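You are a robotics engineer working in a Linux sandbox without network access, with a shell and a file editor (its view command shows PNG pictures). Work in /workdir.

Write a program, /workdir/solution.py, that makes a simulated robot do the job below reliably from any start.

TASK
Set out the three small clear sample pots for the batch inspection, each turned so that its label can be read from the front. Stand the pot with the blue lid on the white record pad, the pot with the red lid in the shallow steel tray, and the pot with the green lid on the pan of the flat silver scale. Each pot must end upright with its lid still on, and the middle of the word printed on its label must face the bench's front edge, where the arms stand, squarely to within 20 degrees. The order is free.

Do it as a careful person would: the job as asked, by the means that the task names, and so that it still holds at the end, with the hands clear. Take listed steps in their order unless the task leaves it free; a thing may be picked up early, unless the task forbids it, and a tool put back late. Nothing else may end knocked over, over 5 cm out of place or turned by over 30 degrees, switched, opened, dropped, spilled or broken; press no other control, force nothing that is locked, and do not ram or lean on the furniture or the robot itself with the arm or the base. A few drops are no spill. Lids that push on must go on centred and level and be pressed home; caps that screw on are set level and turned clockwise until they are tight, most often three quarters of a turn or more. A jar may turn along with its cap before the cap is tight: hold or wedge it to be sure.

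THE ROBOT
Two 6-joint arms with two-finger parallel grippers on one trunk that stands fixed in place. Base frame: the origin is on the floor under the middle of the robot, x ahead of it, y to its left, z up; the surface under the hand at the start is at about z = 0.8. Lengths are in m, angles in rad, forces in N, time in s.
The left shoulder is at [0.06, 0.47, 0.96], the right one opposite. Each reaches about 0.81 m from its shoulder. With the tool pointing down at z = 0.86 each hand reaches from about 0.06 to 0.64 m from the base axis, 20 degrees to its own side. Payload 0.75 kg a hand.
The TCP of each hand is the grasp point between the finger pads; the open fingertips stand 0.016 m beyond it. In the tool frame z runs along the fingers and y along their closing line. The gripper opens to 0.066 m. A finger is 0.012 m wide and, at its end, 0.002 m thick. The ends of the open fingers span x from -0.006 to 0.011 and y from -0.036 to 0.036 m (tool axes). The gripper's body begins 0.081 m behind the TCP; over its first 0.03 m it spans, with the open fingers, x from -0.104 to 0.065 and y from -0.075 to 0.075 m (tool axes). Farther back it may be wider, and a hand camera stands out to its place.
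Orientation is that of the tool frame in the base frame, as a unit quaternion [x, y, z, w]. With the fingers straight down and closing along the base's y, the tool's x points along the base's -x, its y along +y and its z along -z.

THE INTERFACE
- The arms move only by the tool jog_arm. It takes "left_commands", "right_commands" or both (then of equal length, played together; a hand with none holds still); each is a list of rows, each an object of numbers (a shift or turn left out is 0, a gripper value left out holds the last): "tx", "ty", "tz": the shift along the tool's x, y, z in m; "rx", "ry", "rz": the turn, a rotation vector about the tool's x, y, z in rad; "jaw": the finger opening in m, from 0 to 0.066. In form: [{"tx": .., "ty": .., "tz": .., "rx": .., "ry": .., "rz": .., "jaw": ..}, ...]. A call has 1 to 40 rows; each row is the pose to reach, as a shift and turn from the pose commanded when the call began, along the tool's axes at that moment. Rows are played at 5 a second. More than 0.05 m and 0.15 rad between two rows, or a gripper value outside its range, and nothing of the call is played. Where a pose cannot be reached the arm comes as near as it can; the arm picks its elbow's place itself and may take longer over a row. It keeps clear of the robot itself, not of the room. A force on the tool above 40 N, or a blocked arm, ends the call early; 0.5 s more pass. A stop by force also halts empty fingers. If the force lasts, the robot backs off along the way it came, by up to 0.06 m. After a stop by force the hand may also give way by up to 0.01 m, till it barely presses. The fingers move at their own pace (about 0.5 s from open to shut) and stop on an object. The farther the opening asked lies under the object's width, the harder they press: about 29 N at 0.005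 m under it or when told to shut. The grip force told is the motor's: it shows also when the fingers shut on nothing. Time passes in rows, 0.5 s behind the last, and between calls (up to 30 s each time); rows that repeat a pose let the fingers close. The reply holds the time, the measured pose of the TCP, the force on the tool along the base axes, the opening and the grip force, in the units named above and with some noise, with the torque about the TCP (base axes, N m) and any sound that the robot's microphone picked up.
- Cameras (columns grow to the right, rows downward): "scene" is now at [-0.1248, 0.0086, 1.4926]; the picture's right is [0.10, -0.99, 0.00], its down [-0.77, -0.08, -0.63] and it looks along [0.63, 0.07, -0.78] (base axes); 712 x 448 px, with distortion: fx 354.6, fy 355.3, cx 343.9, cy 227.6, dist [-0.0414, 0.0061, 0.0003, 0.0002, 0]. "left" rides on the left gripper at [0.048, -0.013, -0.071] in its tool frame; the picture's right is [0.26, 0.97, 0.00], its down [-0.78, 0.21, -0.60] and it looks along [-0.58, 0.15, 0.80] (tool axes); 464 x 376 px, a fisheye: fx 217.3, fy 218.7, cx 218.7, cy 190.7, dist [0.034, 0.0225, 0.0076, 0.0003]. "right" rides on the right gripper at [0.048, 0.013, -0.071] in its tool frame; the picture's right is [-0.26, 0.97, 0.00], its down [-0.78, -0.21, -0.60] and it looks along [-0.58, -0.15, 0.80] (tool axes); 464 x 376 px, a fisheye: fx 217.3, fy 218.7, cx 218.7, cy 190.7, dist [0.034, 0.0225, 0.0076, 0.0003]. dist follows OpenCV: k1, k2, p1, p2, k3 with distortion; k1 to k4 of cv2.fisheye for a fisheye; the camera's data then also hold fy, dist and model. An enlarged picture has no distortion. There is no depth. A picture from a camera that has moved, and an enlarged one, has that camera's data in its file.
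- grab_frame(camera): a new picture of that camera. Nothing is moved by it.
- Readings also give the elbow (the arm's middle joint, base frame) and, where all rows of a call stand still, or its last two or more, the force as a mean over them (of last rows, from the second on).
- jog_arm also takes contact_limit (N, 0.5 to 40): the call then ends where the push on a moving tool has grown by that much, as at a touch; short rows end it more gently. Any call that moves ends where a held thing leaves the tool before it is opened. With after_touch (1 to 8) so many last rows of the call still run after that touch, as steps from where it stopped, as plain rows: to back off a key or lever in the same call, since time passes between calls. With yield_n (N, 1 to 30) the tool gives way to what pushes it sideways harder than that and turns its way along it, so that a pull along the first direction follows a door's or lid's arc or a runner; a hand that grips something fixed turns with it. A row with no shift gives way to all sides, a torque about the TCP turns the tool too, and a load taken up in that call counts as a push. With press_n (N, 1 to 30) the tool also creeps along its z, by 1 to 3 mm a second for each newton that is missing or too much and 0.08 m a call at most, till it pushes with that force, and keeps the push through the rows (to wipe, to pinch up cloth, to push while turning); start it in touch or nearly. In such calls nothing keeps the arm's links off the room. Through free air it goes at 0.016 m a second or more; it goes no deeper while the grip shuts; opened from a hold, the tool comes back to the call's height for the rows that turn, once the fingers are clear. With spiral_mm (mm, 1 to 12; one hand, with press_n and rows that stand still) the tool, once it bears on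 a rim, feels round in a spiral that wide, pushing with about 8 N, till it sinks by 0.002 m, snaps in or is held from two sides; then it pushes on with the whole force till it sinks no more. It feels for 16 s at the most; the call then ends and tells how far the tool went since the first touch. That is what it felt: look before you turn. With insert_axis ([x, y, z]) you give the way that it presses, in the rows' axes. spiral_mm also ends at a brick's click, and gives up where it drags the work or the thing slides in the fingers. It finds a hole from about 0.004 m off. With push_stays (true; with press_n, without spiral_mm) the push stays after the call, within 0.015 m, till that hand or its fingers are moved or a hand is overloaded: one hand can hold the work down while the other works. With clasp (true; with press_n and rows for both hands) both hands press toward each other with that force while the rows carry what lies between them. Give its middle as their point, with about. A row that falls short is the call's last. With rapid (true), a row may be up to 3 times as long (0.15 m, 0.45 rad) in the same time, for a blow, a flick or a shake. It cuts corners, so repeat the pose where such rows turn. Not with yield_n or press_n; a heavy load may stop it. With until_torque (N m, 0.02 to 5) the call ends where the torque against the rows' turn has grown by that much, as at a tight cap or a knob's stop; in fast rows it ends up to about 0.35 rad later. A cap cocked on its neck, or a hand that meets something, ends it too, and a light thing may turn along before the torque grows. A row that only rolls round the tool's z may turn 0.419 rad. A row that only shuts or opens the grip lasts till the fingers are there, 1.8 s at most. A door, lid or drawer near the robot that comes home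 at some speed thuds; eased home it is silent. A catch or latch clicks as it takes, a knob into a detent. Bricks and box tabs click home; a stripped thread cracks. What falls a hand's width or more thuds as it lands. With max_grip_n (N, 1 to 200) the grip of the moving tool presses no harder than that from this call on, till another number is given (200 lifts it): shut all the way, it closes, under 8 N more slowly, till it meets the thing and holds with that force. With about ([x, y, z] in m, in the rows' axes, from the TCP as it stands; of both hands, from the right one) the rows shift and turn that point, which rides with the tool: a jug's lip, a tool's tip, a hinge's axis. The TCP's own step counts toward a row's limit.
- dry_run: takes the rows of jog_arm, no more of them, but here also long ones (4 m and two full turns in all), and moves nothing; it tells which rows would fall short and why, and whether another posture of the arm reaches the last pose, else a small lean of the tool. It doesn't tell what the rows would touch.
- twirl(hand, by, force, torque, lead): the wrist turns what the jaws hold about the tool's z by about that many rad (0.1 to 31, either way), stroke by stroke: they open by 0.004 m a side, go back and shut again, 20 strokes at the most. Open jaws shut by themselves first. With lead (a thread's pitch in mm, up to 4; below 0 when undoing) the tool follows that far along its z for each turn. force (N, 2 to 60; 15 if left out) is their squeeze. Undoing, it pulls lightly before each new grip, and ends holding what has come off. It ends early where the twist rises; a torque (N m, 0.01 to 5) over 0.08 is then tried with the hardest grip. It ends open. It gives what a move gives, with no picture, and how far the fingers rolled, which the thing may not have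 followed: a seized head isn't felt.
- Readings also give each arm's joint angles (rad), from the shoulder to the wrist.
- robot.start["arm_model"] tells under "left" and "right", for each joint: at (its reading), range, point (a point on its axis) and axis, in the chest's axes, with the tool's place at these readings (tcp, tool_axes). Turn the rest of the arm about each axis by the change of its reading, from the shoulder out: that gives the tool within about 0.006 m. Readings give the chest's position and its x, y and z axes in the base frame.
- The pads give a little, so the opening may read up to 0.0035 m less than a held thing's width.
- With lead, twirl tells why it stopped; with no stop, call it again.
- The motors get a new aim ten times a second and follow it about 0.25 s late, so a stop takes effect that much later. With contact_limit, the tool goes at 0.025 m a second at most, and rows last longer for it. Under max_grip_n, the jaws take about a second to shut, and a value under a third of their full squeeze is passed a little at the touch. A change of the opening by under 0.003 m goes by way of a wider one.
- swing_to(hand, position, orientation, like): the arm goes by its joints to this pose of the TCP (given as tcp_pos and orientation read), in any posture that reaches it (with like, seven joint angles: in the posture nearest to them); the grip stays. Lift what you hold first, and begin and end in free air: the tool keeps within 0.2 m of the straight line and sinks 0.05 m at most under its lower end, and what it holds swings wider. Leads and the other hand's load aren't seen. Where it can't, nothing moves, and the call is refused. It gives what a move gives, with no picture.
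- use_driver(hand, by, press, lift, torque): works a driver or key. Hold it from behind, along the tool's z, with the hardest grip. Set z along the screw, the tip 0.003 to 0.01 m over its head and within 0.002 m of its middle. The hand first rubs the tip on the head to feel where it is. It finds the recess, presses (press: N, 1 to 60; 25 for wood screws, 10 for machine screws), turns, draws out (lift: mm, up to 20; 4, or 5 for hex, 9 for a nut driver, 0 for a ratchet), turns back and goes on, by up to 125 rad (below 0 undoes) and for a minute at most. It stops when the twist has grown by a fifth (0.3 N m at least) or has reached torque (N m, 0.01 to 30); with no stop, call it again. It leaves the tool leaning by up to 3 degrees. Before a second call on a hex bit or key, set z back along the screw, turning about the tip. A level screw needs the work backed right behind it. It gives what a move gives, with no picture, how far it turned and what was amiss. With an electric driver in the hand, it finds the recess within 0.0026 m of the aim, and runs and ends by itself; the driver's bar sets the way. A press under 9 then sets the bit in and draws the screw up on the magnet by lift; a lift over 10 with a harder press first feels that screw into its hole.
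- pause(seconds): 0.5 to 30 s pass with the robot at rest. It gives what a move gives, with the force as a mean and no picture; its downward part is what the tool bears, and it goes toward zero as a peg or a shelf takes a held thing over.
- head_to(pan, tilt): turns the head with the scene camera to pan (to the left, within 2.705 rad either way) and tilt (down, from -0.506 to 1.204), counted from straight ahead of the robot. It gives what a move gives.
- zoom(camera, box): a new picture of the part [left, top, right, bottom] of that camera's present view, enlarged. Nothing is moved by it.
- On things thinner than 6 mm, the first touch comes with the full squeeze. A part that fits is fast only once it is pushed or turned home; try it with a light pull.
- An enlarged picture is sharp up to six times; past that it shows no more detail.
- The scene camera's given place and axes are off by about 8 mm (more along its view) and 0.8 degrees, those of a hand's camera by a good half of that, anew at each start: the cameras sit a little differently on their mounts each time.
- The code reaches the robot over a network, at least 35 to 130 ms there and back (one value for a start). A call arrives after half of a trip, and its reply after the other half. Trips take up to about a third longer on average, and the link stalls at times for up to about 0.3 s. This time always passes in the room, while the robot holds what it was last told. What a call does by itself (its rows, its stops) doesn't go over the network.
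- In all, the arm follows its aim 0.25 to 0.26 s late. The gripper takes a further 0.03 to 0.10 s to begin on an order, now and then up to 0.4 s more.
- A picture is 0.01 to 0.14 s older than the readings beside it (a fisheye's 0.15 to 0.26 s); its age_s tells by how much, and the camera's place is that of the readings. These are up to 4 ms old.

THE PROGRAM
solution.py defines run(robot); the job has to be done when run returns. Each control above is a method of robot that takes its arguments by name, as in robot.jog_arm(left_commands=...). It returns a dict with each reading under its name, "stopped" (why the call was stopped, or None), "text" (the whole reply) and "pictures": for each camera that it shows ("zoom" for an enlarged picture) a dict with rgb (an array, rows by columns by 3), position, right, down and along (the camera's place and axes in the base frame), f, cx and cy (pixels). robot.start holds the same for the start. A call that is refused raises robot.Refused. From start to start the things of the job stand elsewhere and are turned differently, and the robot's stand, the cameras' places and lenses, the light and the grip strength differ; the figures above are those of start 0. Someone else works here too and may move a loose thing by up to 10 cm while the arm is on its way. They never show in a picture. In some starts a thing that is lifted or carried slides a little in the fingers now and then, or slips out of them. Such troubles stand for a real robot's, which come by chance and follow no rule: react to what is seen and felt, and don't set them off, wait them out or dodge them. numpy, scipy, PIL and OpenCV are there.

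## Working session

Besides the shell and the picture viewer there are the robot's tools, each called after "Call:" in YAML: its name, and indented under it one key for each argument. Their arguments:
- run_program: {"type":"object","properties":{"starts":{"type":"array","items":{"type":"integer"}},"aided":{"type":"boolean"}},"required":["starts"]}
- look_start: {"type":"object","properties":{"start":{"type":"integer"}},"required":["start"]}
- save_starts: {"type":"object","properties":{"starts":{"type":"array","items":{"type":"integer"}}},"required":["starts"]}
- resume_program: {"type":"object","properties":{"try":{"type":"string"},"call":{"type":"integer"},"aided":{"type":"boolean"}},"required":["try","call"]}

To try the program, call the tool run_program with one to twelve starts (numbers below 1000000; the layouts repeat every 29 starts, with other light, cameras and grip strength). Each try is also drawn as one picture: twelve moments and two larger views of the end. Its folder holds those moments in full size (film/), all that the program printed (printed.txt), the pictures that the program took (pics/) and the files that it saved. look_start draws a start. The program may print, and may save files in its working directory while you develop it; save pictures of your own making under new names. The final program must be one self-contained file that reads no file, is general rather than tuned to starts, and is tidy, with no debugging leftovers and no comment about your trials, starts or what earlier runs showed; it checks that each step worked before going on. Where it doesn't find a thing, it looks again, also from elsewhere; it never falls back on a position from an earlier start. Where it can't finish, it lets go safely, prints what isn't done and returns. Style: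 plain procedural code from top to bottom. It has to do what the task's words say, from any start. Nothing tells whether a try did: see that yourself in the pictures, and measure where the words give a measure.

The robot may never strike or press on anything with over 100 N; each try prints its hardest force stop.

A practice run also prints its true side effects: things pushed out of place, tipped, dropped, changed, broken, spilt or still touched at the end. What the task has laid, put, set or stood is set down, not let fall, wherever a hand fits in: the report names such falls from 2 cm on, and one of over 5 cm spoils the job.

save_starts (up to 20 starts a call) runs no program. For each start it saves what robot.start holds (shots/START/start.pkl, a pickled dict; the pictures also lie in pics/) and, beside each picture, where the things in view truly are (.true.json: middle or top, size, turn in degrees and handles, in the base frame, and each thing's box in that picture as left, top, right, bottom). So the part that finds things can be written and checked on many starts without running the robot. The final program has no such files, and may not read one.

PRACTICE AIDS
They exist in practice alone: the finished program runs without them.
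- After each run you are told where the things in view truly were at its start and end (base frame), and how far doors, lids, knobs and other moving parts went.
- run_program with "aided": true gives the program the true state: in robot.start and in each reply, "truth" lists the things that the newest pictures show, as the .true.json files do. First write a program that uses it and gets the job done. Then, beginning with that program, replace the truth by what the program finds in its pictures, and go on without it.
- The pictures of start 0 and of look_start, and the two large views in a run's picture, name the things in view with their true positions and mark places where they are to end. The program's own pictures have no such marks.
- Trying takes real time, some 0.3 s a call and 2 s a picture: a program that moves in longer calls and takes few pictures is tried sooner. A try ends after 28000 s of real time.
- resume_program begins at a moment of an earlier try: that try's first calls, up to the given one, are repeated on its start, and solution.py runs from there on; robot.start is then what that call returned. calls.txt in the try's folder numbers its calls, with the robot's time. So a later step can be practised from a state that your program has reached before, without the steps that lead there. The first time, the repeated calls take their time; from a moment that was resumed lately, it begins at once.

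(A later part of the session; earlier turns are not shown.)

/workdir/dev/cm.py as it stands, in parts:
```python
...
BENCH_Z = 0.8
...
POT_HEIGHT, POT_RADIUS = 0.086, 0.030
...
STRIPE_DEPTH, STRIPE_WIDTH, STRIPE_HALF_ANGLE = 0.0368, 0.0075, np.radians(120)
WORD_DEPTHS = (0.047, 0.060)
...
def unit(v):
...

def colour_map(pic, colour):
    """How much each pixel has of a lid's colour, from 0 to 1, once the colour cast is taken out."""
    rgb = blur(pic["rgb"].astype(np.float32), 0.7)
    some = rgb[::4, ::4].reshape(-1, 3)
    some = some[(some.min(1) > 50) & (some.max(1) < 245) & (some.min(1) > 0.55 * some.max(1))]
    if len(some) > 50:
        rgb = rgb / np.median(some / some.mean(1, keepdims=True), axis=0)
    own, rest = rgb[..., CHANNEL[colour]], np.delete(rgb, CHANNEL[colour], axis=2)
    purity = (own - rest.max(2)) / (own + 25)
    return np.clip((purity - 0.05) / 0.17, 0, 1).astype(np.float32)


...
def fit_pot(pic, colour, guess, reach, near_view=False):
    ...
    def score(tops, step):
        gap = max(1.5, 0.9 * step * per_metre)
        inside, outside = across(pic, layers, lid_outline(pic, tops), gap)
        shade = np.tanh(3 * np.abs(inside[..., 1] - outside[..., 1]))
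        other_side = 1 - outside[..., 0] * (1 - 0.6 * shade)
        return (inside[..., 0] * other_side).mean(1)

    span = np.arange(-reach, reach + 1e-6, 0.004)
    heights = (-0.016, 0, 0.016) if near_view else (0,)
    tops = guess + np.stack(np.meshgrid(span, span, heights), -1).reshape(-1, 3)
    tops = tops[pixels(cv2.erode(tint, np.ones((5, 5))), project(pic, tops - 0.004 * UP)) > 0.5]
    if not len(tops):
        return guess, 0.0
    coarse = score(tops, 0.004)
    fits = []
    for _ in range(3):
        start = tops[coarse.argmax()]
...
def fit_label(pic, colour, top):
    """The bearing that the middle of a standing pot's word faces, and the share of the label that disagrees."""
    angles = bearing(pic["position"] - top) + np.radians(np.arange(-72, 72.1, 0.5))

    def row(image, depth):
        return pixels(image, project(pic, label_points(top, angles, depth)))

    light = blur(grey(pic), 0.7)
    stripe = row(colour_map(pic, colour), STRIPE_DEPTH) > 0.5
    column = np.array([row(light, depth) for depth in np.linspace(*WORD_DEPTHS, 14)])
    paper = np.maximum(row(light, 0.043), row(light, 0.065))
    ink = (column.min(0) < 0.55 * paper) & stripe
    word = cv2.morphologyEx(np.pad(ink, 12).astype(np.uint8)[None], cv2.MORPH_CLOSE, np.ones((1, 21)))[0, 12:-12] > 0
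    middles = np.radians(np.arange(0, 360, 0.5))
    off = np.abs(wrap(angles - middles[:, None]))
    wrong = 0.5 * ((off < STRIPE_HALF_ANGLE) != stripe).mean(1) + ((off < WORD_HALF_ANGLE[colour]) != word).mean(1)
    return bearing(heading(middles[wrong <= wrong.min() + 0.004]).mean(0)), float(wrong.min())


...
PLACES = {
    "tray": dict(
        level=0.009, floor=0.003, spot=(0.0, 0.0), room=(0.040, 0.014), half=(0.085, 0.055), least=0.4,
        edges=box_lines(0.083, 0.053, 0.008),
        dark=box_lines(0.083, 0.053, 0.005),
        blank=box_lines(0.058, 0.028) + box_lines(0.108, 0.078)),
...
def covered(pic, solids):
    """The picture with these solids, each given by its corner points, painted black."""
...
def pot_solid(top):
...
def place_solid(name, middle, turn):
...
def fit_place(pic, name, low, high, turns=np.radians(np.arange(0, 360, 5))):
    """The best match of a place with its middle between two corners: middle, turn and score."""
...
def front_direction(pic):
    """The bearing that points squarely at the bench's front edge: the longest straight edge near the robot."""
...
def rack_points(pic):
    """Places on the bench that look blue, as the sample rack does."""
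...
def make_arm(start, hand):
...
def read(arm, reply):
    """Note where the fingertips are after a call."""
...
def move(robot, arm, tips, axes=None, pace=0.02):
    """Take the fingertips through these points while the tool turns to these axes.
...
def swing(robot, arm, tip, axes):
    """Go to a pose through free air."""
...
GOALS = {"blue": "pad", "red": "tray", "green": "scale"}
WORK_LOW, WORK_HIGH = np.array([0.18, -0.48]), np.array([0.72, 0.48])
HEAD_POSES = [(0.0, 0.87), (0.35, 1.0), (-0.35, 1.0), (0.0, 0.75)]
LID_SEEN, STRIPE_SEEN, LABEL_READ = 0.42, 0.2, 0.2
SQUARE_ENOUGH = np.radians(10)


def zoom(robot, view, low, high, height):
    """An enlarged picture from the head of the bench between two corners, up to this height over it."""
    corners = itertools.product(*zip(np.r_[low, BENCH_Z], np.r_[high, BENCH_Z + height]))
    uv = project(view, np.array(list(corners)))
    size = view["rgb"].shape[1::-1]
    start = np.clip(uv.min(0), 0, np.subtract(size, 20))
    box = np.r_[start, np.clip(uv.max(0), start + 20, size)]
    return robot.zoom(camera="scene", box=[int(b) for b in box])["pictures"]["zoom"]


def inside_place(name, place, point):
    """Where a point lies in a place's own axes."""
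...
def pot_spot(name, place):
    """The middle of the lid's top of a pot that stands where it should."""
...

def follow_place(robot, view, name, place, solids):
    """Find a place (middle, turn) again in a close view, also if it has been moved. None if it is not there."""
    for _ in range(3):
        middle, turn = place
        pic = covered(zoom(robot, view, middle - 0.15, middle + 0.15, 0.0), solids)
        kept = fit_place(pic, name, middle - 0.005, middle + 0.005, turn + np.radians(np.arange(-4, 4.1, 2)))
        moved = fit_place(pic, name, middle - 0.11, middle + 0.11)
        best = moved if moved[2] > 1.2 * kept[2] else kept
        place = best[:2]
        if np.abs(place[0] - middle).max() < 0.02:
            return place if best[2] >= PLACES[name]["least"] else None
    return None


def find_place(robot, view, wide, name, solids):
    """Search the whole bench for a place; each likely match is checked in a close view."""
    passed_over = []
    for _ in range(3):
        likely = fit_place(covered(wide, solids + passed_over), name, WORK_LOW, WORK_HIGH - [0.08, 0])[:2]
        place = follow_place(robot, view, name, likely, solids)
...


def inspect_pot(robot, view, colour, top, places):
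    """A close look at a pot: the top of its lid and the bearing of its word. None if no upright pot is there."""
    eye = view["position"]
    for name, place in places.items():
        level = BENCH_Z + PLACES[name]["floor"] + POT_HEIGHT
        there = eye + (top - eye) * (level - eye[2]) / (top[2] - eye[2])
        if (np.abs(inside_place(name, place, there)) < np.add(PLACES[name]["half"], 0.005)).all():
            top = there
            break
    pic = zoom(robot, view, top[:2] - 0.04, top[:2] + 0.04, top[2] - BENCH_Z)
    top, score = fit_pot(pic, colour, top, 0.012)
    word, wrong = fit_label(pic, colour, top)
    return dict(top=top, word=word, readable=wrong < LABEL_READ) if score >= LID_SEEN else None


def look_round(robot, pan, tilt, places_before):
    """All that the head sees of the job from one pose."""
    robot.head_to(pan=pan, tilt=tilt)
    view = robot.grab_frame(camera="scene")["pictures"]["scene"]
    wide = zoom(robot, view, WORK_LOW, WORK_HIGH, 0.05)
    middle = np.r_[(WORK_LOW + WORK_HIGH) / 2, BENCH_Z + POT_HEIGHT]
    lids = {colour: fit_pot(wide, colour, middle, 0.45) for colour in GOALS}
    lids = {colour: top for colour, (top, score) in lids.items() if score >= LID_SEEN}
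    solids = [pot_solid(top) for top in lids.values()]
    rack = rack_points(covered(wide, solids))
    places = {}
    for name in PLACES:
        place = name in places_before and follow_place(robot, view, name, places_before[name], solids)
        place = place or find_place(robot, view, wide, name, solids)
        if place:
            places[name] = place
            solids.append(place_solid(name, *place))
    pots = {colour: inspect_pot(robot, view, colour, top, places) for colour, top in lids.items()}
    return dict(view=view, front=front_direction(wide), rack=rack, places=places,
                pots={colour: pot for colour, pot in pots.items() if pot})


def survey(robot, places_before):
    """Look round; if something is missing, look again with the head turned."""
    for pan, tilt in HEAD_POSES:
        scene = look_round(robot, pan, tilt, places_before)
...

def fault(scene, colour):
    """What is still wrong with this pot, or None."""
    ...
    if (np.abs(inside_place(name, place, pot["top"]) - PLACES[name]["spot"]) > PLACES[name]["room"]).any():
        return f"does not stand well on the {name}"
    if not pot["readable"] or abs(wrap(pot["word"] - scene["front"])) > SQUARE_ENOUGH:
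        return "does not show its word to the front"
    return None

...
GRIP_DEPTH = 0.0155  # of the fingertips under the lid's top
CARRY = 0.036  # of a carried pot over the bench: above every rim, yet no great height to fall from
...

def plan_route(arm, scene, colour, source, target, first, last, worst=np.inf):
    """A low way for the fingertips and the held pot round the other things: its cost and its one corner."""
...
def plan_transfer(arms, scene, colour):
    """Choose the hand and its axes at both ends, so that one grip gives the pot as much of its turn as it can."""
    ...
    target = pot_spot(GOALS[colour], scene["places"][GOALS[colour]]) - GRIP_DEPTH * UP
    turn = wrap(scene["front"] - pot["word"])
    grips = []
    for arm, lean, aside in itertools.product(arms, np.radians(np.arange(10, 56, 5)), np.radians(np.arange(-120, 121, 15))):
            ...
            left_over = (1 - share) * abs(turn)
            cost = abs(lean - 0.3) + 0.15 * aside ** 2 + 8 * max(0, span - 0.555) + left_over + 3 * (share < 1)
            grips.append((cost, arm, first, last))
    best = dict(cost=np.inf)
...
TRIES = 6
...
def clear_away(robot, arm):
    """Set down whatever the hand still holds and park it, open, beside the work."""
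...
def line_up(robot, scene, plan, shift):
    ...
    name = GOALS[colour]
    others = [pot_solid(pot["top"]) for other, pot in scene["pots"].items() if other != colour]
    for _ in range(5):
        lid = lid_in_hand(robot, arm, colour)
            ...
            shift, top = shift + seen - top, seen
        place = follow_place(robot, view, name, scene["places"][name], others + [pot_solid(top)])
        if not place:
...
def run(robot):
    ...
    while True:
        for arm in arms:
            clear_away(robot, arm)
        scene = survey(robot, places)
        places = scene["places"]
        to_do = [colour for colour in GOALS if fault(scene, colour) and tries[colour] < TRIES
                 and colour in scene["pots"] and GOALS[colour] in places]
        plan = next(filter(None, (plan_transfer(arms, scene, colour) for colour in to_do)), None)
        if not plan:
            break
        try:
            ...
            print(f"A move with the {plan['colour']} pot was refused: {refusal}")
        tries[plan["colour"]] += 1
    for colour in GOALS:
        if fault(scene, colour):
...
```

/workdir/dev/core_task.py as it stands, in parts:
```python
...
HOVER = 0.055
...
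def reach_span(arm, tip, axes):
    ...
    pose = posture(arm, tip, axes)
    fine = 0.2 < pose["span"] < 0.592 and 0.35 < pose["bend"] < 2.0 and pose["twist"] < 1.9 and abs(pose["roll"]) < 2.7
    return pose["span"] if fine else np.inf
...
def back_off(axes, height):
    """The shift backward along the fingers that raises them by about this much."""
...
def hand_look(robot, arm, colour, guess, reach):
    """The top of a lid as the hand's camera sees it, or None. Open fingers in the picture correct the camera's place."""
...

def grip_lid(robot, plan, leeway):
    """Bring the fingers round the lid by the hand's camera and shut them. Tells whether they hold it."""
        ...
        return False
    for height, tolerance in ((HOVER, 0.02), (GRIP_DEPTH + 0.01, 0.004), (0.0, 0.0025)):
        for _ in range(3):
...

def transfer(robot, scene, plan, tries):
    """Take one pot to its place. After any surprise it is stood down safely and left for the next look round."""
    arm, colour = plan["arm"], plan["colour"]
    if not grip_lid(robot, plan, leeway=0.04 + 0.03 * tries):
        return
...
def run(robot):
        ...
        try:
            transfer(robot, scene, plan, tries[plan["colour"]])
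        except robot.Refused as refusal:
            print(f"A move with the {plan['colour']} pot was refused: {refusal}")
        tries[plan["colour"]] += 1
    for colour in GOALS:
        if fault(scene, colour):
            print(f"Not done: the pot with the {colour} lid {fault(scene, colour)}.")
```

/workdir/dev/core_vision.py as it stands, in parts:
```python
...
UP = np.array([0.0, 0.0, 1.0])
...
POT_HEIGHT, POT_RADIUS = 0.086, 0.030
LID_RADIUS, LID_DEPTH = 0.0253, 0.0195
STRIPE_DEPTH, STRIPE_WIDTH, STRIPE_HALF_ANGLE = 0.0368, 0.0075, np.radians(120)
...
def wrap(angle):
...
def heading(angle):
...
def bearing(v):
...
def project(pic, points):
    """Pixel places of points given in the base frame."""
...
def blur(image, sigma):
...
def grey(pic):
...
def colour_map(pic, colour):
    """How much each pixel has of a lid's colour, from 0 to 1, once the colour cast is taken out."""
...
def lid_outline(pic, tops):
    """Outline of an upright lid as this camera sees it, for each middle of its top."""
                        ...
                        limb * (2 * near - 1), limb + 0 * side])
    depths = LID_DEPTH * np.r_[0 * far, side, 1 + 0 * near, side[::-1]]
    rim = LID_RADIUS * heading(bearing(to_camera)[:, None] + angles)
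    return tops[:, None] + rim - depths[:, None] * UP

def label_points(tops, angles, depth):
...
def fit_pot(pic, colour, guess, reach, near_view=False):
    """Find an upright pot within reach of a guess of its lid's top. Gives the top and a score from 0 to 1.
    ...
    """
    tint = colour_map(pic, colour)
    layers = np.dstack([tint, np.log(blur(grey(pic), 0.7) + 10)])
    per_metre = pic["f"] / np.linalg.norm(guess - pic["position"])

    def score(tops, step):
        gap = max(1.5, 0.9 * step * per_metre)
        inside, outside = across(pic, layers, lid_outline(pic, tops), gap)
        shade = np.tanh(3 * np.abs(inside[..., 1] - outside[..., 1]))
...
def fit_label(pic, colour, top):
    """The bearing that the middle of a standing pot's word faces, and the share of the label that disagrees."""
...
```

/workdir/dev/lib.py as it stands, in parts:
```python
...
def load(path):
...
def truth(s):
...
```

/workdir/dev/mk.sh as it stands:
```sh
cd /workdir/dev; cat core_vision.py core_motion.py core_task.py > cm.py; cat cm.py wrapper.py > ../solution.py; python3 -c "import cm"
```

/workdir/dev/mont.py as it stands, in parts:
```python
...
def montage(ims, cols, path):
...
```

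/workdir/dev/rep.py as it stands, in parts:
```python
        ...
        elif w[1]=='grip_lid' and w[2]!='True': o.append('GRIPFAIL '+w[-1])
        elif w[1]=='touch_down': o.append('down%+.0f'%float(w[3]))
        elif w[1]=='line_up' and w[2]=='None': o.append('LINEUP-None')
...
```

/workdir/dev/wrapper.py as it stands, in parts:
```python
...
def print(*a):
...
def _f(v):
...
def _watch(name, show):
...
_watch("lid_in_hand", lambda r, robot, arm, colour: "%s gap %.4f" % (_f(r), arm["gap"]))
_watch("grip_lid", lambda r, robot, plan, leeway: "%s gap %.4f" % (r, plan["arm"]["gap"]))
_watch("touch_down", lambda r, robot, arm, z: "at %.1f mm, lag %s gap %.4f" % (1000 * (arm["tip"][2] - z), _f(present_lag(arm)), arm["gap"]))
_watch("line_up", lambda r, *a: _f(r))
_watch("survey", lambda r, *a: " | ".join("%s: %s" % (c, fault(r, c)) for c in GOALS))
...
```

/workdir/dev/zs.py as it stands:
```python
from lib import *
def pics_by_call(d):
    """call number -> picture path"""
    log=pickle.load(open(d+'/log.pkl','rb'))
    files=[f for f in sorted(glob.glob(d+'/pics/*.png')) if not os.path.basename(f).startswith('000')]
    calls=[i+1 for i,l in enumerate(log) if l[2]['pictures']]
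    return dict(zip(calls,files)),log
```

View /workdir/dev/m1.png

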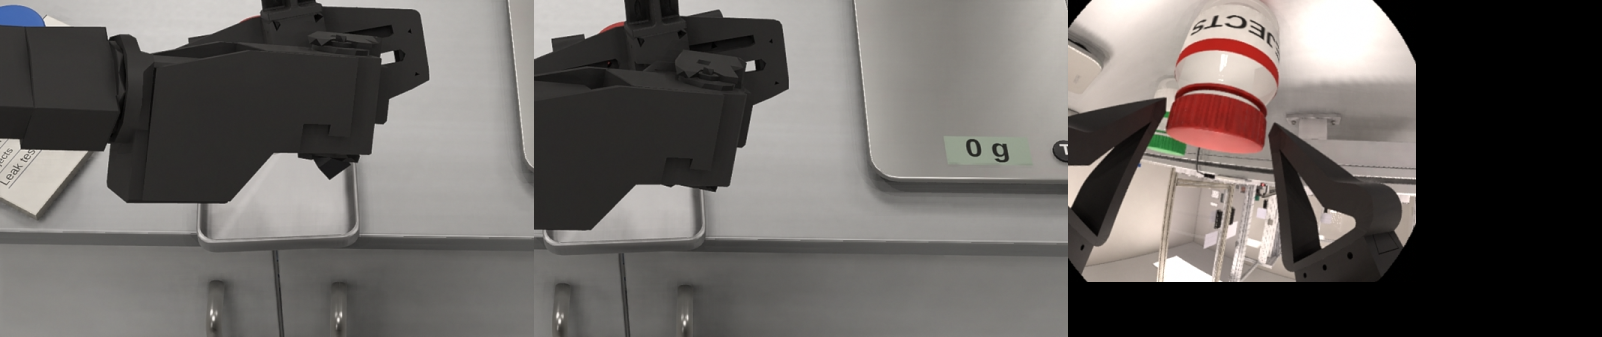

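```bash
cd /workdir/dev; python3 - <<'E'
from zs import *
import core_vision as C, re
P,log=pics_by_call(f'../runs/009_start107')
ims=[]
for c,g in ((47,[.568,.006,.893]),(49,[.575,0,.893])):
    p=load(P[c]); r=log[c-2][2]; R=Rot.from_quat(r['left_orientation']).as_matrix()
    p['position']=p['position']-R@np.array([0,-.009,-.001])
    t,sc=C.fit_pot(p,'red',np.array(g),.004,True); print(t,sc,p['position'],r['left_tcp_pos']+R@[.0025,0,.016])
    im=cv2.resize(p['rgb'][0:230,110:300],None,fx=3.5,fy=3.5,interpolation=cv2.INTER_CUBIC)
    for q in (C.project(p,C.lid_outline(p,t[None]))[0]-[110,0]+.5)*3.5: cv2.circle(im,tuple(int(v) for v in q),2,(255,255,0),-1)
    for d in (-.00375,.00375):
      for q in (C.project(p,C.label_points(t,C.bearing(p['position']-t)+np.linspace(-1.2,1.2,15),C.STRIPE_DEPTH+d))-[110,0]+.5)*3.5: cv2.circle(im,tuple(int(v) for v in q),2,(0,255,255),-1)
    ims.append(im)
montage(ims,2,'m1.png')
for s in (107,115,113,117,108,116):
    P,log=pics_by_call(f'../runs/009_start{s}')
    T=open(f'../runs/009_start{s}/trace.txt').read().split('\n'); o=[]
    for i in [i for i,l in enumerate(T) if 'fit_label' in l][:3]:
        l=T[i]; c=int(re.match(r'\[(\d+)\]',l).group(1)); col=l.split()[2]; p=load(P[c])
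        g=np.array(re.search(r'\(\[(.*?)\]',T[i-1]).group(1).split(),float)/1000
        t,sc=C.fit_pot(p,col,g,.03,True); w,wr=C.fit_label(p,col,t)
        o.append('%s z%+.0f %.2f word %.1f %.3f'%(col,1000*(t[2]-.886),sc,np.degrees(C.wrap(w-np.pi)),wr))
    print(s,' | '.join(o))
E
```

```text
[0.56809078 0.00622812 0.89355296] 0.7520405650138855 [0.49119892 0.06236501 0.90666482] [0.56455215 0.00481622 0.87825507]
[0.56775202 0.00650706 0.89328308] 0.7309234738349915 [0.49373716 0.06242481 0.90455023] [0.56724746 0.0054137  0.87580596]
107 blue z+25 0.62 word 54.5 0.000 | red z+27 0.94 word -56.5 0.024 | green z+23 0.90 word 53.0 0.005
115 blue z+22 0.63 word 56.5 0.017 | red z+26 0.95 word -53.5 0.005 | green z+25 0.89 word 56.0 0.005
113 blue z+14 0.71 word 54.0 0.000 | red z+15 0.94 word -55.5 0.003 | green z+9 0.91 word 54.5 0.005
117 blue z+11 0.65 word 58.0 0.003 | red z+18 0.95 word -52.5 0.021 | green z+18 0.88 word 57.0 0.005
108 blue z+1 0.72 word 55.5 0.000 | red z+7 0.95 word -54.5 0.021 | green z+5 0.91 word 55.5 0.012
116 blue z-2 0.74 word 55.0 0.000 | red z+6 0.96 word -55.5 0.016 | green z+4 0.92 word 54.5 0.019
```

View /workdir/dev/m1.png

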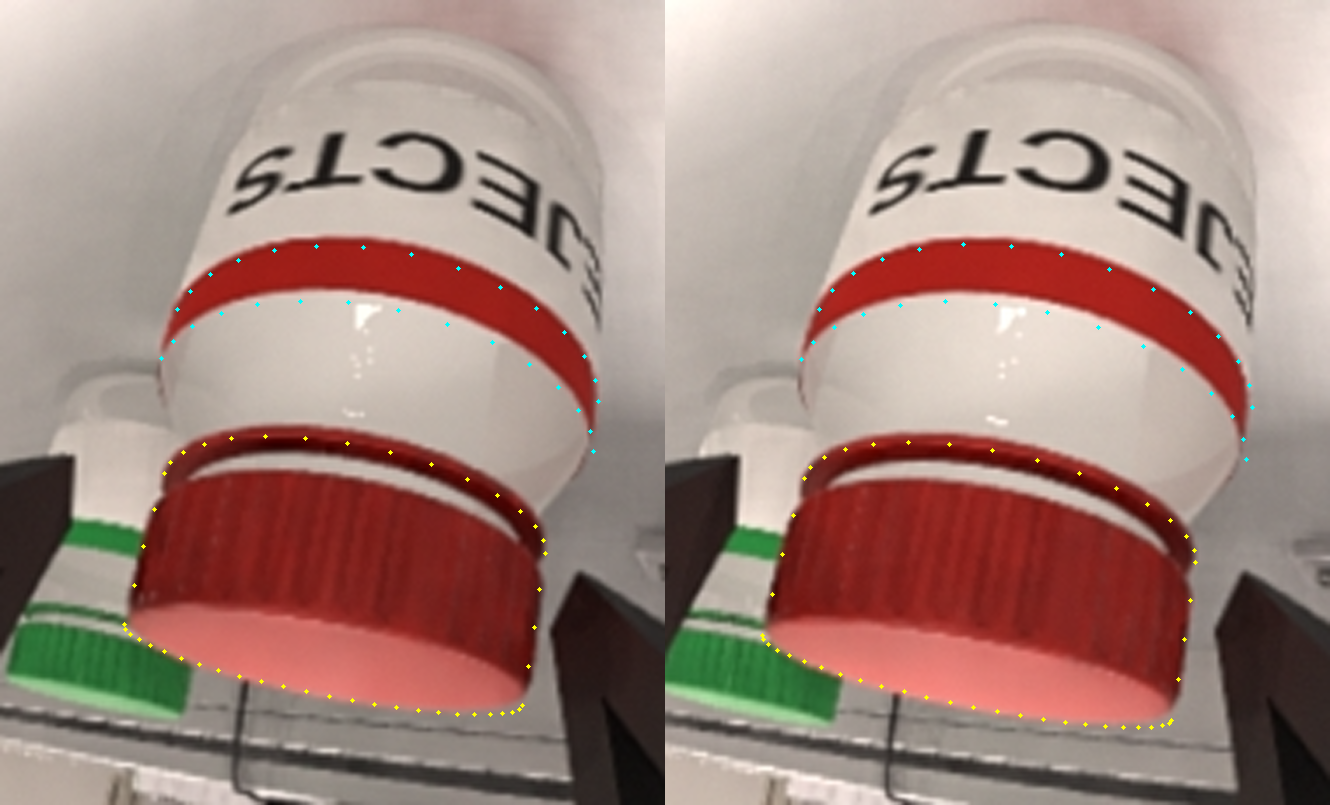

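```bash
cd /workdir/dev; python3 - <<'E'
s=open('core_vision.py').read()
s=s.replace("LID_RADIUS, LID_DEPTH = 0.0253, 0.0195","LID_RADIUS, RING_RADIUS, LID_DEPTH = 0.0253, 0.0245, 0.021")
s=s.replace('''    depths = LID_DEPTH * np.r_[0 * far, side, 1 + 0 * near, side[::-1]]
    rim = LID_RADIUS * heading(bearing(to_camera)[:, None] + angles)
    return tops[:, None] + rim - depths[:, None] * UP''','''    down = np.r_[0 * far, 0.8 * side, 1 + 0 * near, 0.8 * side[::-1]][:, None]
    rim = np.where(down < 1, LID_RADIUS, RING_RADIUS) * heading(bearing(to_camera)[:, None] + angles)
    return tops[:, None] + rim - down * LID_DEPTH * UP''')
s=s.replace('''    tint = colour_map(pic, colour)
    layers = np.dstack([tint, np.log(blur(grey(pic), 0.7) + 10)])
    per_metre = pic["f"] / np.linalg.norm(guess - pic["position"])
''','''    per_metre = pic["f"] / np.linalg.norm(guess - pic["position"])
    slit = cv2.getStructuringElement(cv2.MORPH_ELLIPSE, (2 * int(0.002 * per_metre) + 1,) * 2)
    tint = cv2.morphologyEx(colour_map(pic, colour), cv2.MORPH_CLOSE, slit)
    layers = np.dstack([tint, np.log(blur(grey(pic), 0.7) + 10)])
''')
s=s.replace("gap = max(1.5, 0.9 * step * per_metre)","gap = max(1.5, 0.9 * max(step, 0.0005) * per_metre)")
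open('core_vision.py','w').write(s)
E
cat > t_lid.py <<'E'
from zs import *
import core_vision as C, re, itertools
cv2.setNumThreads(1)
from multiprocessing import Pool
cases=[]
for s in (107,115,117,119,116):
    P,log=pics_by_call(f'../runs/009_start{s}')
    T=open(f'../runs/009_start{s}/trace.txt').read().split('\n'); n=0
    for i,l in enumerate(T):
        if ' near ' in l and ('red' in l or 'green' in l) and n<6 and 'lid_in_hand' not in T[i+1] and i%2:
            c=int(re.match(r'\[(\d+)\]',l).group(1)); col=l.split()[2]
            g=np.array(re.search(r'\(\[(.*?)\]',l).group(1).split(),float)/1000
            cases.append((P[c],col,g)); n+=1
def one(par):
    C.LID_RADIUS,C.RING_RADIUS,C.LID_DEPTH=par
    return par,np.array([C.fit_pot(load(f),col,g,.012,True)[1] for f,col,g in cases])
if __name__=='__main__':
    print(len(cases))
    with Pool(2) as p:
        for par,v in p.imap(one,[(.0253,.0253,.0195),(.0253,.0253,.0205),(.0253,.0245,.021),(.0253,.0245,.020),(.0253,.0237,.022),(.0253,.0245,.022),(.0253,.0253,.0215)]): print(par,v.mean().round(3),v.min().round(3))
E
python3 t_lid.py
```

```text
26
(0.0253, 0.0253, 0.0195) 0.87 0.544
(0.0253, 0.0253, 0.0205) 0.867 0.529
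(0.0253, 0.0245, 0.021) 0.863 0.52
(0.0253, 0.0245, 0.02) 0.868 0.547
(0.0253, 0.0237, 0.022) 0.85 0.549
(0.0253, 0.0245, 0.022) 0.846 0.522
(0.0253, 0.0253, 0.0215) 0.847 0.532
```

```bash
cd /workdir/dev; python3 - <<'E'
s=open('core_vision.py').read()
s=s.replace("LID_RADIUS, RING_RADIUS, LID_DEPTH = 0.0253, 0.0245, 0.021","LID_RADIUS, LID_DEPTH = 0.0253, 0.020")
s=s.replace('''    down = np.r_[0 * far, 0.8 * side, 1 + 0 * near, 0.8 * side[::-1]][:, None]
    rim = np.where(down < 1, LID_RADIUS, RING_RADIUS) * heading(bearing(to_camera)[:, None] + angles)
    return tops[:, None] + rim - down * LID_DEPTH * UP''','''    depths = LID_DEPTH * np.r_[0 * far, side, 1 + 0 * near, side[::-1]]
    rim = LID_RADIUS * heading(bearing(to_camera)[:, None] + angles)
    return tops[:, None] + rim - depths[:, None] * UP''')
open('core_vision.py','w').write(s)
E
python3 - <<'E'
from zs import *
import core_vision as C, re
ims=[]
for s,lim in ((107,.78),(115,.7),(117,.7),(121,.7)):
    P,log=pics_by_call(f'../runs/009_start{s}')
    T=open(f'../runs/009_start{s}/trace.txt').read().split('\n'); n=0; o=[]
    for i,l in enumerate(T):
        if ' near ' in l and float(l.split()[-1][:-1])<lim and n<7:
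            c=int(re.match(r'\[(\d+)\]',l).group(1)); col=l.split()[2]; n+=1
            g=np.array(re.search(r'\(\[(.*?)\]',l).group(1).split(),float)/1000
            hand='left' if 'left' in P[c] else 'right'
            m=[x for x in T[:i] if 'fit_fingers' in x][-1]; m=np.array(re.search(r'\(\[(.*?)\]',m).group(1).split(),float)/1000
            p=load(P[c]); R=Rot.from_quat([x for x in log[:c] if hand+'_orientation' in x[2]][-1][2][hand+'_orientation']).as_matrix(); p['position']=p['position']-R@m
            t,sc=C.fit_pot(p,col,g,.016,True); o.append('%d %s %s %s->%.2f'%(c,col,((t-g)*1000).round().astype(int),l.split()[-1][:4],sc))
            if n in(1,5) and s!=107:
                im=p['rgb'].copy()
                for q in C.project(p,C.lid_outline(p,t[None]))[0]: cv2.circle(im,tuple(int(v+.5) for v in q),1,(255,255,0),-1)
                ims.append(im[:300,60:400])
    print(s,' | '.join(o))
montage(ims,5,'m1.png')
E
```

```text
107 47 red [0 0 0] 0.75->0.77 | 49 red [-8  7  0] 0.73->0.76 | 51 red [0 0 0] 0.71->0.75 | 312 red [-1  1  0] 0.74->0.77 | 314 red [-8  7  0] 0.76->0.74 | 316 red [-1  2  0] 0.76->0.71 | 318 red [-11  -2   2] 0.77->0.78
115 34 blue [ 0 -1  0] 0.67->0.67 | 141 blue [0 0 0] 0.69->0.70 | 145 blue [0 0 0] 0.68->0.72 | 177 red [ 0 -1 -1] 0.54->0.53 | 179 red [ 1  0 -1] 0.54->0.53 | 181 red [-9  9  2] 0.58->0.61 | 183 red [-1  0  1] 0.58->0.59
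117 96 green [-10  -6   3] 0.63->0.82 | 98 green [-10  -6   3] 0.64->0.81
121 18 blue [-1  0  1] 0.63->0.63 | 20 blue [-1  0 -1] 0.67->0.66 | 22 blue [ 0 -1  0] 0.69->0.69 | 24 blue [-1 -1  1] 0.67->0.68
```

View /workdir/dev/m1.png

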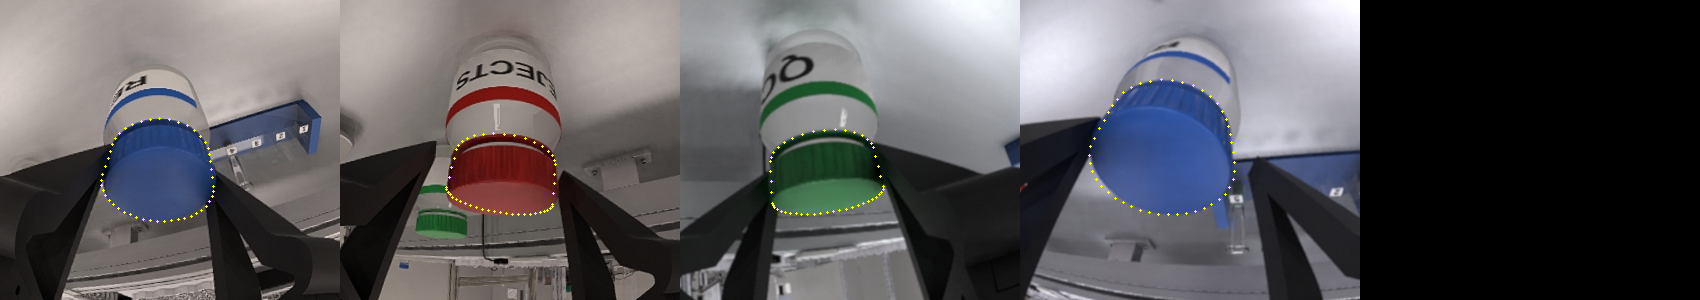

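```bash
cd /workdir/dev; python3 - <<'E'
s=open('core_vision.py').read()
s=s.replace('''    """How much each pixel has of a lid's colour, from 0 to 1, once the colour cast is taken out."""''','''    """How much each pixel has of a lid's colour once the colour cast is taken out; from 1 on it is clear."""''')
s=s.replace("def colour_map(pic, colour):","def colour_map(pic, colour, most=1.0):")
s=s.replace("return np.clip((purity - 0.05) / 0.17, 0, 1)","return np.clip((purity - 0.05) / 0.17, 0, most)")
s=s.replace("cv2.morphologyEx(colour_map(pic, colour), cv2.MORPH_CLOSE, slit)","cv2.morphologyEx(colour_map(pic, colour, most=2.0), cv2.MORPH_CLOSE, slit)")
s=s.replace('''        other_side = 1 - outside[..., 0] * (1 - 0.6 * shade)
        return (inside[..., 0] * other_side).mean(1)''','''        alike = np.minimum(outside[..., 0] / np.maximum(inside[..., 0], 1), 1)
        return (np.minimum(inside[..., 0], 1) * (1 - alike * (1 - 0.6 * shade))).mean(1)''')
s=s.replace('''    heights = (-0.016, 0, 0.016) if near_view else (0,)''','''    heights = (-0.016, 0, 0.016) if near_view else (0,)''')
s=s.replace('''    stripe = row(colour_map(pic, colour), STRIPE_DEPTH) > 0.5
    column = np.array([row(light, depth) for depth in np.linspace(*WORD_DEPTHS, 14)])
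    paper = np.maximum(row(light, 0.043), row(light, 0.065))
''','''    tint = colour_map(pic, colour)
    stripe = np.maximum(row(tint, STRIPE_DEPTH - 0.0015), row(tint, STRIPE_DEPTH + 0.0015)) > 0.8
    if not stripe.any():
        return 0.0, 1.0
    column = np.array([row(light, depth) for depth in np.linspace(*WORD_DEPTHS, 14)])
    paper = np.max([row(light, depth) for depth in (0.043, 0.045, 0.063, 0.065)], axis=0)
''')
open('core_vision.py','w').write(s)

s=open('core_task.py').read()
s=s.replace('''    return robot.zoom(camera="scene", box=[int(b) for b in box])["pictures"]["zoom"]
''','''    return dict(robot.zoom(camera="scene", box=[int(b) for b in box])["pictures"]["zoom"], position=view["position"])


def head_view(robot, pose, range_error):
    """Turn the head and take its picture, with the camera's place put right along its view."""
    robot.head_to(pan=pose[0], tilt=pose[1])
    view = robot.grab_frame(camera="scene")["pictures"]["scene"]
    return dict(view, position=view["position"] + range_error * np.asarray(view["along"]))


def find_lids(wide):
    middle = np.r_[(WORK_LOW + WORK_HIGH) / 2, BENCH_Z + POT_HEIGHT]
    lids = {colour: fit_pot(wide, colour, middle, 0.45) for colour in GOALS}
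    return {colour: top for colour, (top, score) in lids.items() if score >= LID_SEEN}


def close_look(robot, view, colour, top):
    """A pot filling the picture: that picture, the lid's top with the height that its size tells, and the score."""
    pic = zoom(robot, view, top[:2] - 0.04, top[:2] + 0.04, top[2] - BENCH_Z)
    return (pic, *fit_pot(pic, colour, top, 0.03, near_view=True))


def measure_range_error(robot):
    """How far along its view the head's camera really is from its given place, told by the size of the lids."""
    view = head_view(robot, HEAD_POSES[0], 0.0)
    lids = find_lids(zoom(robot, view, WORK_LOW, WORK_HIGH, 0.05))
    looks = [close_look(robot, view, colour, top) for colour, top in lids.items()]
    heights = [top[2] for _, top, score in looks if score >= LID_SEEN]
    return (BENCH_Z + POT_HEIGHT - np.median(heights)) / view["along"][2] if heights else 0.0
''')
a=s.index('def follow_place'); b=s.index('def find_place')
s=s[:a]+'''def follow_place(robot, view, name, place, solids, half_hidden=False):
    """Find a place (middle, turn) again in a close view, also if it has been moved. None if it is not there."""
    least = PLACES[name]["least"]
    for look in range(3):
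        middle, turn = place
        pic = covered(zoom(robot, view, middle - 0.15, middle + 0.15, 0.0), solids)
        kept = fit_place(pic, name, middle - 0.005, middle + 0.005, turn + np.radians(np.arange(-4, 4.1, 2)))
        moved = fit_place(pic, name, middle - 0.11, middle + 0.11)
        if half_hidden and look == 0 and moved[2] < 1.25 * kept[2] and kept[2] >= 0.5 * least:
            return place
        best = moved if moved[2] > 1.15 * kept[2] else kept
        place = best[:2]
        if np.abs(place[0] - middle).max() < 0.02:
            return place if best[2] >= least else None
    return None


'''+s[b:]
a=s.index('def inspect_pot'); b=s.index('def fault')
s=s[:a]+'''def inspect_pot(robot, view, colour, top, places):
    """The top of a pot's lid and the bearing of its word (None if unreadable). None if no upright pot is there."""
    pic, top, score = close_look(robot, view, colour, top)
    if score < LID_SEEN:
        return None
    word, wrong = fit_label(pic, colour, top)

    def standing_on(floor):
        eye = view["position"]
        return eye + (top - eye) * (BENCH_Z + floor + POT_HEIGHT - eye[2]) / (top[2] - eye[2])

    floors = [PLACES[name]["floor"] for name, place in places.items()
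              if (np.abs(inside_place(name, place, standing_on(PLACES[name]["floor"]))) < PLACES[name]["half"]).all()]
    return dict(top=standing_on(max(floors, default=0.0)), word=word if wrong < LABEL_READ else None)


def look_round(robot, view, places_before):
    """All that the head sees of the job in one view."""
    wide = zoom(robot, view, WORK_LOW, WORK_HIGH, 0.05)
    lids = find_lids(wide)
    solids = [pot_solid(top) for top in lids.values()]
    rack = rack_points(covered(wide, solids))
    places = {}
    for name in PLACES:
        place = name in places_before and follow_place(robot, view, name, places_before[name], solids)
        place = place or find_place(robot, view, wide, name, solids)
        if place:
            places[name] = place
            solids.append(place_solid(name, *place))
    pots = {colour: inspect_pot(robot, view, colour, top, places) for colour, top in lids.items()}
    return dict(view=view, front=front_direction(wide), rack=rack, places=places,
                pots={colour: pot for colour, pot in pots.items() if pot})


def survey(robot, range_error, places_before):
    """Look round; if a pot, a word or a place is missing, look again from other poses and keep the best view."""
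    best = (-1, None, None)
    for pose in HEAD_POSES:
        scene = look_round(robot, head_view(robot, pose, range_error), places_before)
        found = len(scene["places"]) + sum(1 + (pot["word"] is not None) for pot in scene["pots"].values())
        if found == len(PLACES) + 2 * len(GOALS):
            return scene
        if found > best[0]:
            best = (found, scene, pose)
    robot.head_to(pan=best[2][0], tilt=best[2][1])
    return best[1]


'''+s[b:]
s=s.replace('''    if not pot["readable"] or abs(wrap(pot["word"] - scene["front"])) > SQUARE_ENOUGH:
        return "does not show its word to the front"
''','''    if pot["word"] is None:
        return "has a word that cannot be read"
    if abs(wrap(pot["word"] - scene["front"])) > SQUARE_ENOUGH:
        return "does not show its word to the front"
''')
s=s.replace('''    turn = wrap(scene["front"] - pot["word"])
''','''    turn = 0.0 if pot["word"] is None else wrap(scene["front"] - pot["word"])
''')
s=s.replace('''def plan_route(''','''def hiding(eye, tip, axes):
    """By how much the hand and wrist stand in the head's line of sight to the label of the pot that they hold."""
    label = tip + POT_RADIUS * heading(bearing(eye - tip)) - (STRIPE_DEPTH - GRIP_DEPTH) * UP
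    bulk = tip + np.array([[-0.02, 0, -0.11], [-0.015, 0, -0.16], [0, 0, -0.21]]) @ axes.T
    return max(0.0, 0.055 - np.linalg.norm(np.cross(bulk - label, unit(eye - label)), axis=1).min())


def plan_route(''')
s=s.replace('''            cost = abs(lean - 0.3) + 0.15 * aside ** 2 + 8 * max(0, span - 0.555) + left_over + 3 * (share < 1)
''','''            cost = (abs(lean - 0.3) + 0.15 * aside ** 2 + 8 * max(0, span - 0.555) + left_over + 3 * (share < 1)
                    + 25 * hiding(scene["view"]["position"], target + CARRY * UP, last))
''')
s=s.replace('''    others = [pot_solid(pot["top"]) for other, pot in scene["pots"].items() if other != colour]
    for _ in range(5):''','''    others = ([pot_solid(pot["top"]) for other, pot in scene["pots"].items() if other != colour]
              + [place_solid(other, *place) for other, place in scene["places"].items() if other != name])
    for _ in range(5):''')
s=s.replace("others + [pot_solid(top)])","others + [pot_solid(top)], half_hidden=True)")
s=s.replace('''    places = {}
    while True:
        for arm in arms:
            clear_away(robot, arm)
        scene = survey(robot, places)
        places = scene["places"]
        to_do = [colour for colour in GOALS if fault(scene, colour) and tries[colour] < TRIES
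                 and colour in scene["pots"] and GOALS[colour] in places]
''','''    for arm in arms:
        clear_away(robot, arm)
    range_error = measure_range_error(robot)
    places = {}
    while True:
        scene = survey(robot, range_error, places)
        places = scene["places"]
        to_do = [colour for colour in GOALS if tries[colour] < TRIES and fault(scene, colour) in (OFF_PLACE, TURNED)]
''')
s=s.replace('''        tries[plan["colour"]] += 1
''','''        clear_away(robot, plan["arm"])
        tries[plan["colour"]] += 1
''')
s=s.replace('''return f"does not stand well on the {name}"''','return OFF_PLACE').replace('''return "does not show its word to the front"''','return TURNED')
s=s.replace('''SQUARE_ENOUGH = np.radians(10)
''','''SQUARE_ENOUGH = np.radians(10)
OFF_PLACE, TURNED = "does not stand well on its place", "does not show its word to the front"
''')
s=s.replace("LID_SEEN, STRIPE_SEEN, LABEL_READ = 0.42, 0.2, 0.2","LID_SEEN, STRIPE_SEEN, LABEL_READ = 0.45, 0.2, 0.15")
open('core_task.py','w').write(s)
w=open('wrapper.py').read()
w=w.replace('_watch("line_up"','_watch("measure_range_error", lambda r, *a: _f(r))\n_watch("line_up"')
open('wrapper.py','w').write(w)
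E
sh mk.sh; cat > t_close.py <<'E'
from zs import *
import cm as C, re
cv2.setNumThreads(1)
from multiprocessing import Pool
def one(d):
    P,log=pics_by_call(d)
    T=open(d+'/trace.txt').read().split('\n'); o=[]
    I=[i for i,l in enumerate(T) if 'fit_label' in l]
    for i in I[:3]+I[-3:]:
        l=T[i]; c=int(re.match(r'\[(\d+)\]',l).group(1)); col=l.split()[2]; p=load(P[c])
        g=np.array(re.search(r'\(\[(.*?)\]',T[i-1]).group(1).split(),float)/1000
        t,sc=C.fit_pot(p,col,g,.03,True); w,wr=C.fit_label(p,col,t)
        tr={}
        for x in log[:c]:
            for q in x[2].get('truth') or []: tr[q['name']]=q
        q=tr[col+' pot lid']
        o.append('z%+3.0f %.2f e%+3.0f %.2f'%(1000*(t[2]-q['centre'][2]-.0075),sc,np.degrees(C.wrap(w-np.radians(q['yaw']-90))),wr))
    return d[-3:]+' '+' | '.join(o)
if __name__=='__main__':
    with Pool(2) as p:
        for l in p.imap(one,sys.argv[1:]): print(l)
E
python3 t_close.py ../runs/009*
python3 - <<'E'
import cm as C, numpy as np
from zs import *
# which plans result for the 29 layouts
st=pickle.load(open('../shots/0/start.pkl','rb'))
arms=[C.make_arm(st,h) for h in('left','right')]
seen=set()
for s in range(29):
    T=truth(s); sh=np.array(T['check scale']['centre'][:2])-[.37,-.26]
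    pots={c:dict(top=np.r_[np.array(p)+sh,.886],word=np.radians(y-90)) for c,p,y in(('blue',(.48,.15),-35),('red',(.52,-.04),-145),('green',(.575,-.157),-35))}
    places={k:(np.array(T[n]['centre'][:2]),np.radians(T[n]['yaw'])) for k,n in {'tray':'steel tray','scale':'check scale','pad':'batch record pad'}.items()}
    sc=dict(view=dict(position=np.array([-.125,0,1.49])),front=np.pi,rack=np.zeros((0,3)),places=places,pots=pots); o=[]
    for c in C.GOALS:
        p=C.plan_transfer(arms,sc,c); o.append('%s L%2.0f az%4.0f>%4.0f c%.2f h%2.0f %s'%(p['arm']['hand'][0],np.degrees(np.arccos(-p['first'][2,2])),np.degrees(C.bearing(p['first'][:,2])),np.degrees(C.bearing(p['last'][:,2])),p['cost'],1000*C.hiding(sc['view']['position'],p['target']+C.CARRY*C.UP,p['last']),'D' if np.abs(p['corner']-(p['source']+p['target'])/2).max()>.01 else ' '))
        pots[c]=dict(top=C.pot_spot(C.GOALS[c],places[C.GOALS[c]]),word=np.pi)
    key=tuple(sh.round(2))
    if key not in seen or 'D' in ''.join(o): print(s,sh.round(2),' | '.join(o))
    seen.add(key)
E
```

```text
107 z+21 0.73 e -1 0.00 | z+25 0.98 e -2 0.02 | z+20 0.96 e -2 0.01 | z+19 0.98 e -2 0.03 | z+26 0.98 e -2 0.00 | z+14 0.97 e -3 0.01
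108 z -3 0.81 e +0 0.00 | z +8 0.98 e +0 0.02 | z +4 0.93 e +1 0.02 | z -0 0.97 e -2 0.03 | z +5 0.96 e +1 0.00 | z +1 0.97 e +1 0.01
110 z +4 0.84 e -2 0.00 | z +8 0.99 e -3 0.00 | z +3 0.95 e -2 0.00 | z +2 0.98 e -2 0.00 | z +3 0.98 e -6 0.00 | z -7 0.97 e -3 0.01
113 z+11 0.79 e -1 0.00 | z+13 0.98 e -1 0.00 | z +7 0.96 e -0 0.01 | z+13 0.97 e -2 0.00 | z+13 0.98 e -3 0.00 | z +2 0.95 e -0 0.01
115 z+17 0.74 e +1 0.02 | z+25 0.99 e +1 0.01 | z+22 0.95 e +1 0.01 | z+16 0.97 e +1 0.00 | z+23 0.96 e +1 0.00 | z+19 0.97 e +0 0.00
116 z -4 0.82 e +0 0.00 | z +5 0.99 e -1 0.02 | z +1 0.96 e -0 0.02 | z -5 0.98 e -0 0.01 | z +1 0.98 e +0 0.00 | z -1 0.98 e -1 0.00
117 z +7 0.74 e +2 0.00 | z+17 0.99 e +3 0.02 | z+15 0.96 e +2 0.04 | z +5 0.98 e +2 0.00 | z+15 0.98 e +6 0.00 | z+15 0.97 e +2 0.00
118 z -7 0.80 e +1 0.00 | z -2 0.96 e +0 0.00 | z -6 0.95 e +2 0.01 | z -4 0.96 e -0 0.05 | z -1 0.96 e -1 0.00 | z -9 0.96 e +2 0.01
119 z +6 0.74 e +1 0.03 | z+12 0.99 e +0 0.01 | z +7 0.96 e -0 0.01 | z +3 0.97 e -1 0.00 | z +9 0.96 e +0 0.00 | z +3 0.98 e -1 0.01
121 z -7 0.78 e +0 0.00 | z -1 0.98 e +0 0.01 | z -5 0.96 e +0 0.01 | z -4 0.97 e -2 0.00 | z -1 0.98 e +0 0.00 | z -7 0.97 e +0 0.00
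0 [0. 0.] l L15 az -37> -92 c0.04 h 0   | r L25 az  43>  98 c0.21 h 0   | r L20 az  31> -24 c0.07 h 0  
1 [0.   0.05] l L15 az -33> -88 c0.04 h 0   | l L30 az -45>  10 c0.31 h 0   | r L25 az  35> -20 c0.22 h 0  
2 [ 0.   -0.05] l L15 az -41> -96 c0.04 h 0   | r L20 az  40>  95 c0.05 h 0   | r L15 az  27> -28 c0.04 h 0  
6 [0.05 0.  ] l L15 az -34> -89 c0.04 h 0   | r L35 az  40>  95 c0.38 h 0   | r L30 az  29> -26 c0.28 h 0  
12 [0.05 0.05] l L15 az -30> -85 c0.04 h 0   | l L35 az -42>  13 c0.54 h 0   | r L35 az  33> -22 c0.42 h 0  
```

```bash
cd /workdir/dev; python3 - <<'E'
s=open('core_task.py').read()
s=s.replace('''def head_view(robot, pose, range_error):
    """Turn the head and take its picture, with the camera's place put right along its view."""''','''def head_view(robot, pose, head_error):
    """Turn the head and take its picture, with the camera's given place put right."""''')
s=s.replace('''position=view["position"] + range_error * np.asarray(view["along"]))''','''position=view["position"] + head_error)''')
s=s.replace('''def measure_range_error(robot):
    """How far along its view the head's camera really is from its given place, told by the size of the lids."""
    view = head_view(robot, HEAD_POSES[0], 0.0)''','''def measure_head_error(robot):
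    """How far along its view the head's camera really is from its given place, told by the size of the lids."""
    view = head_view(robot, HEAD_POSES[0], np.zeros(3))''')
s=s.replace('''    return (BENCH_Z + POT_HEIGHT - np.median(heights)) / view["along"][2] if heights else 0.0
''','''    too_low = BENCH_Z + POT_HEIGHT - np.median(heights) if heights else 0.0
    return np.asarray(view["along"]) * too_low / view["along"][2]
''')
s=s.replace("range_error = measure_range_error(robot)","head_error = measure_head_error(robot)").replace("range_error","head_error")
s=s.replace("middle - 0.005, middle + 0.005","middle - 0.0075, middle + 0.0075")
s=s.replace("max(0.0, 0.055 - np","max(0.0, 0.068 - np").replace("+ 25 * hiding","+ 15 * hiding")
s=s.replace('pose["span"] < 0.592','pose["span"] < 0.585')
a=s.index('def grip_lid'); b=s.index('    for height, tolerance in')
s=s[:a]+'''def approach(robot, plan, leeway):
    """Go over the pot. Gives its top as the hand sees it, or None if it is not within leeway of where it was."""
    arm, axes = plan["arm"], plan["first"]
    hover = plan["source"] + back_off(axes, HOVER)
    if not (swing(robot, arm, hover + [-0.03, 0, 0.08], axes) and move(robot, arm, [hover], axes)):
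        return None
    expected = plan["source"] + GRIP_DEPTH * UP
    top = hand_look(robot, arm, plan["colour"], expected, 0.12)
    return top if top is not None and np.linalg.norm(top - expected) < leeway else None


def grip_lid(robot, plan, top):
    """Bring the fingers round the lid by the hand's camera and shut them. Tells whether they hold it."""
    arm, axes, colour = plan["arm"], plan["first"], plan["colour"]
'''+s[b:]
s=s.replace('''def transfer(robot, scene, plan, tries):''','''def transfer(robot, scene, plan, top):''')
s=s.replace("grip_lid(robot, plan, leeway=0.04 + 0.03 * tries)","grip_lid(robot, plan, top)")
s=s.replace('''        try:
            transfer(robot, scene, plan, tries[plan["colour"]])
        except robot.Refused as refusal:
            print(f"A move with the {plan['colour']} pot was refused: {refusal}")
        clear_away(robot, plan["arm"])
        tries[plan["colour"]] += 1
''','''        colour = plan["colour"]
        try:
            top = approach(robot, plan, leeway=0.04 + 0.02 * tries[colour])
            if top is not None:
                head_error[:2] += top[:2] - plan["source"][:2]
                transfer(robot, scene, plan, top)
        except robot.Refused as refusal:
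            print(f"A move for the pot with the {colour} lid was refused: {refusal}")
        clear_away(robot, plan["arm"])
        tries[colour] += 1
''')
open('core_task.py','w').write(s)
w=open('wrapper.py').read()
w=w.replace('measure_range_error','measure_head_error').replace('_watch("line_up"','_watch("approach", lambda r, robot, plan, leeway: "None" if r is None else _f(r - plan["source"] - GRIP_DEPTH * UP))\n_watch("line_up"').replace("robot, plan, leeway: \"%s gap","robot, plan, top: \"%s gap")
open('wrapper.py','w').write(w)
r=open('rep.py').read()
r=r.replace("        elif w[1]=='touch_down'","        elif w[1]=='approach': o.append('off'+''.join(l.split('approach')[1].strip().replace(' ',',')))\n        elif w[1]=='measure_head_error': o.append('head'+w[-1][:-1])\n        elif w[1]=='touch_down'")
open('rep.py','w').write(r)
E
sh mk.sh
```

```text
(no output)
```

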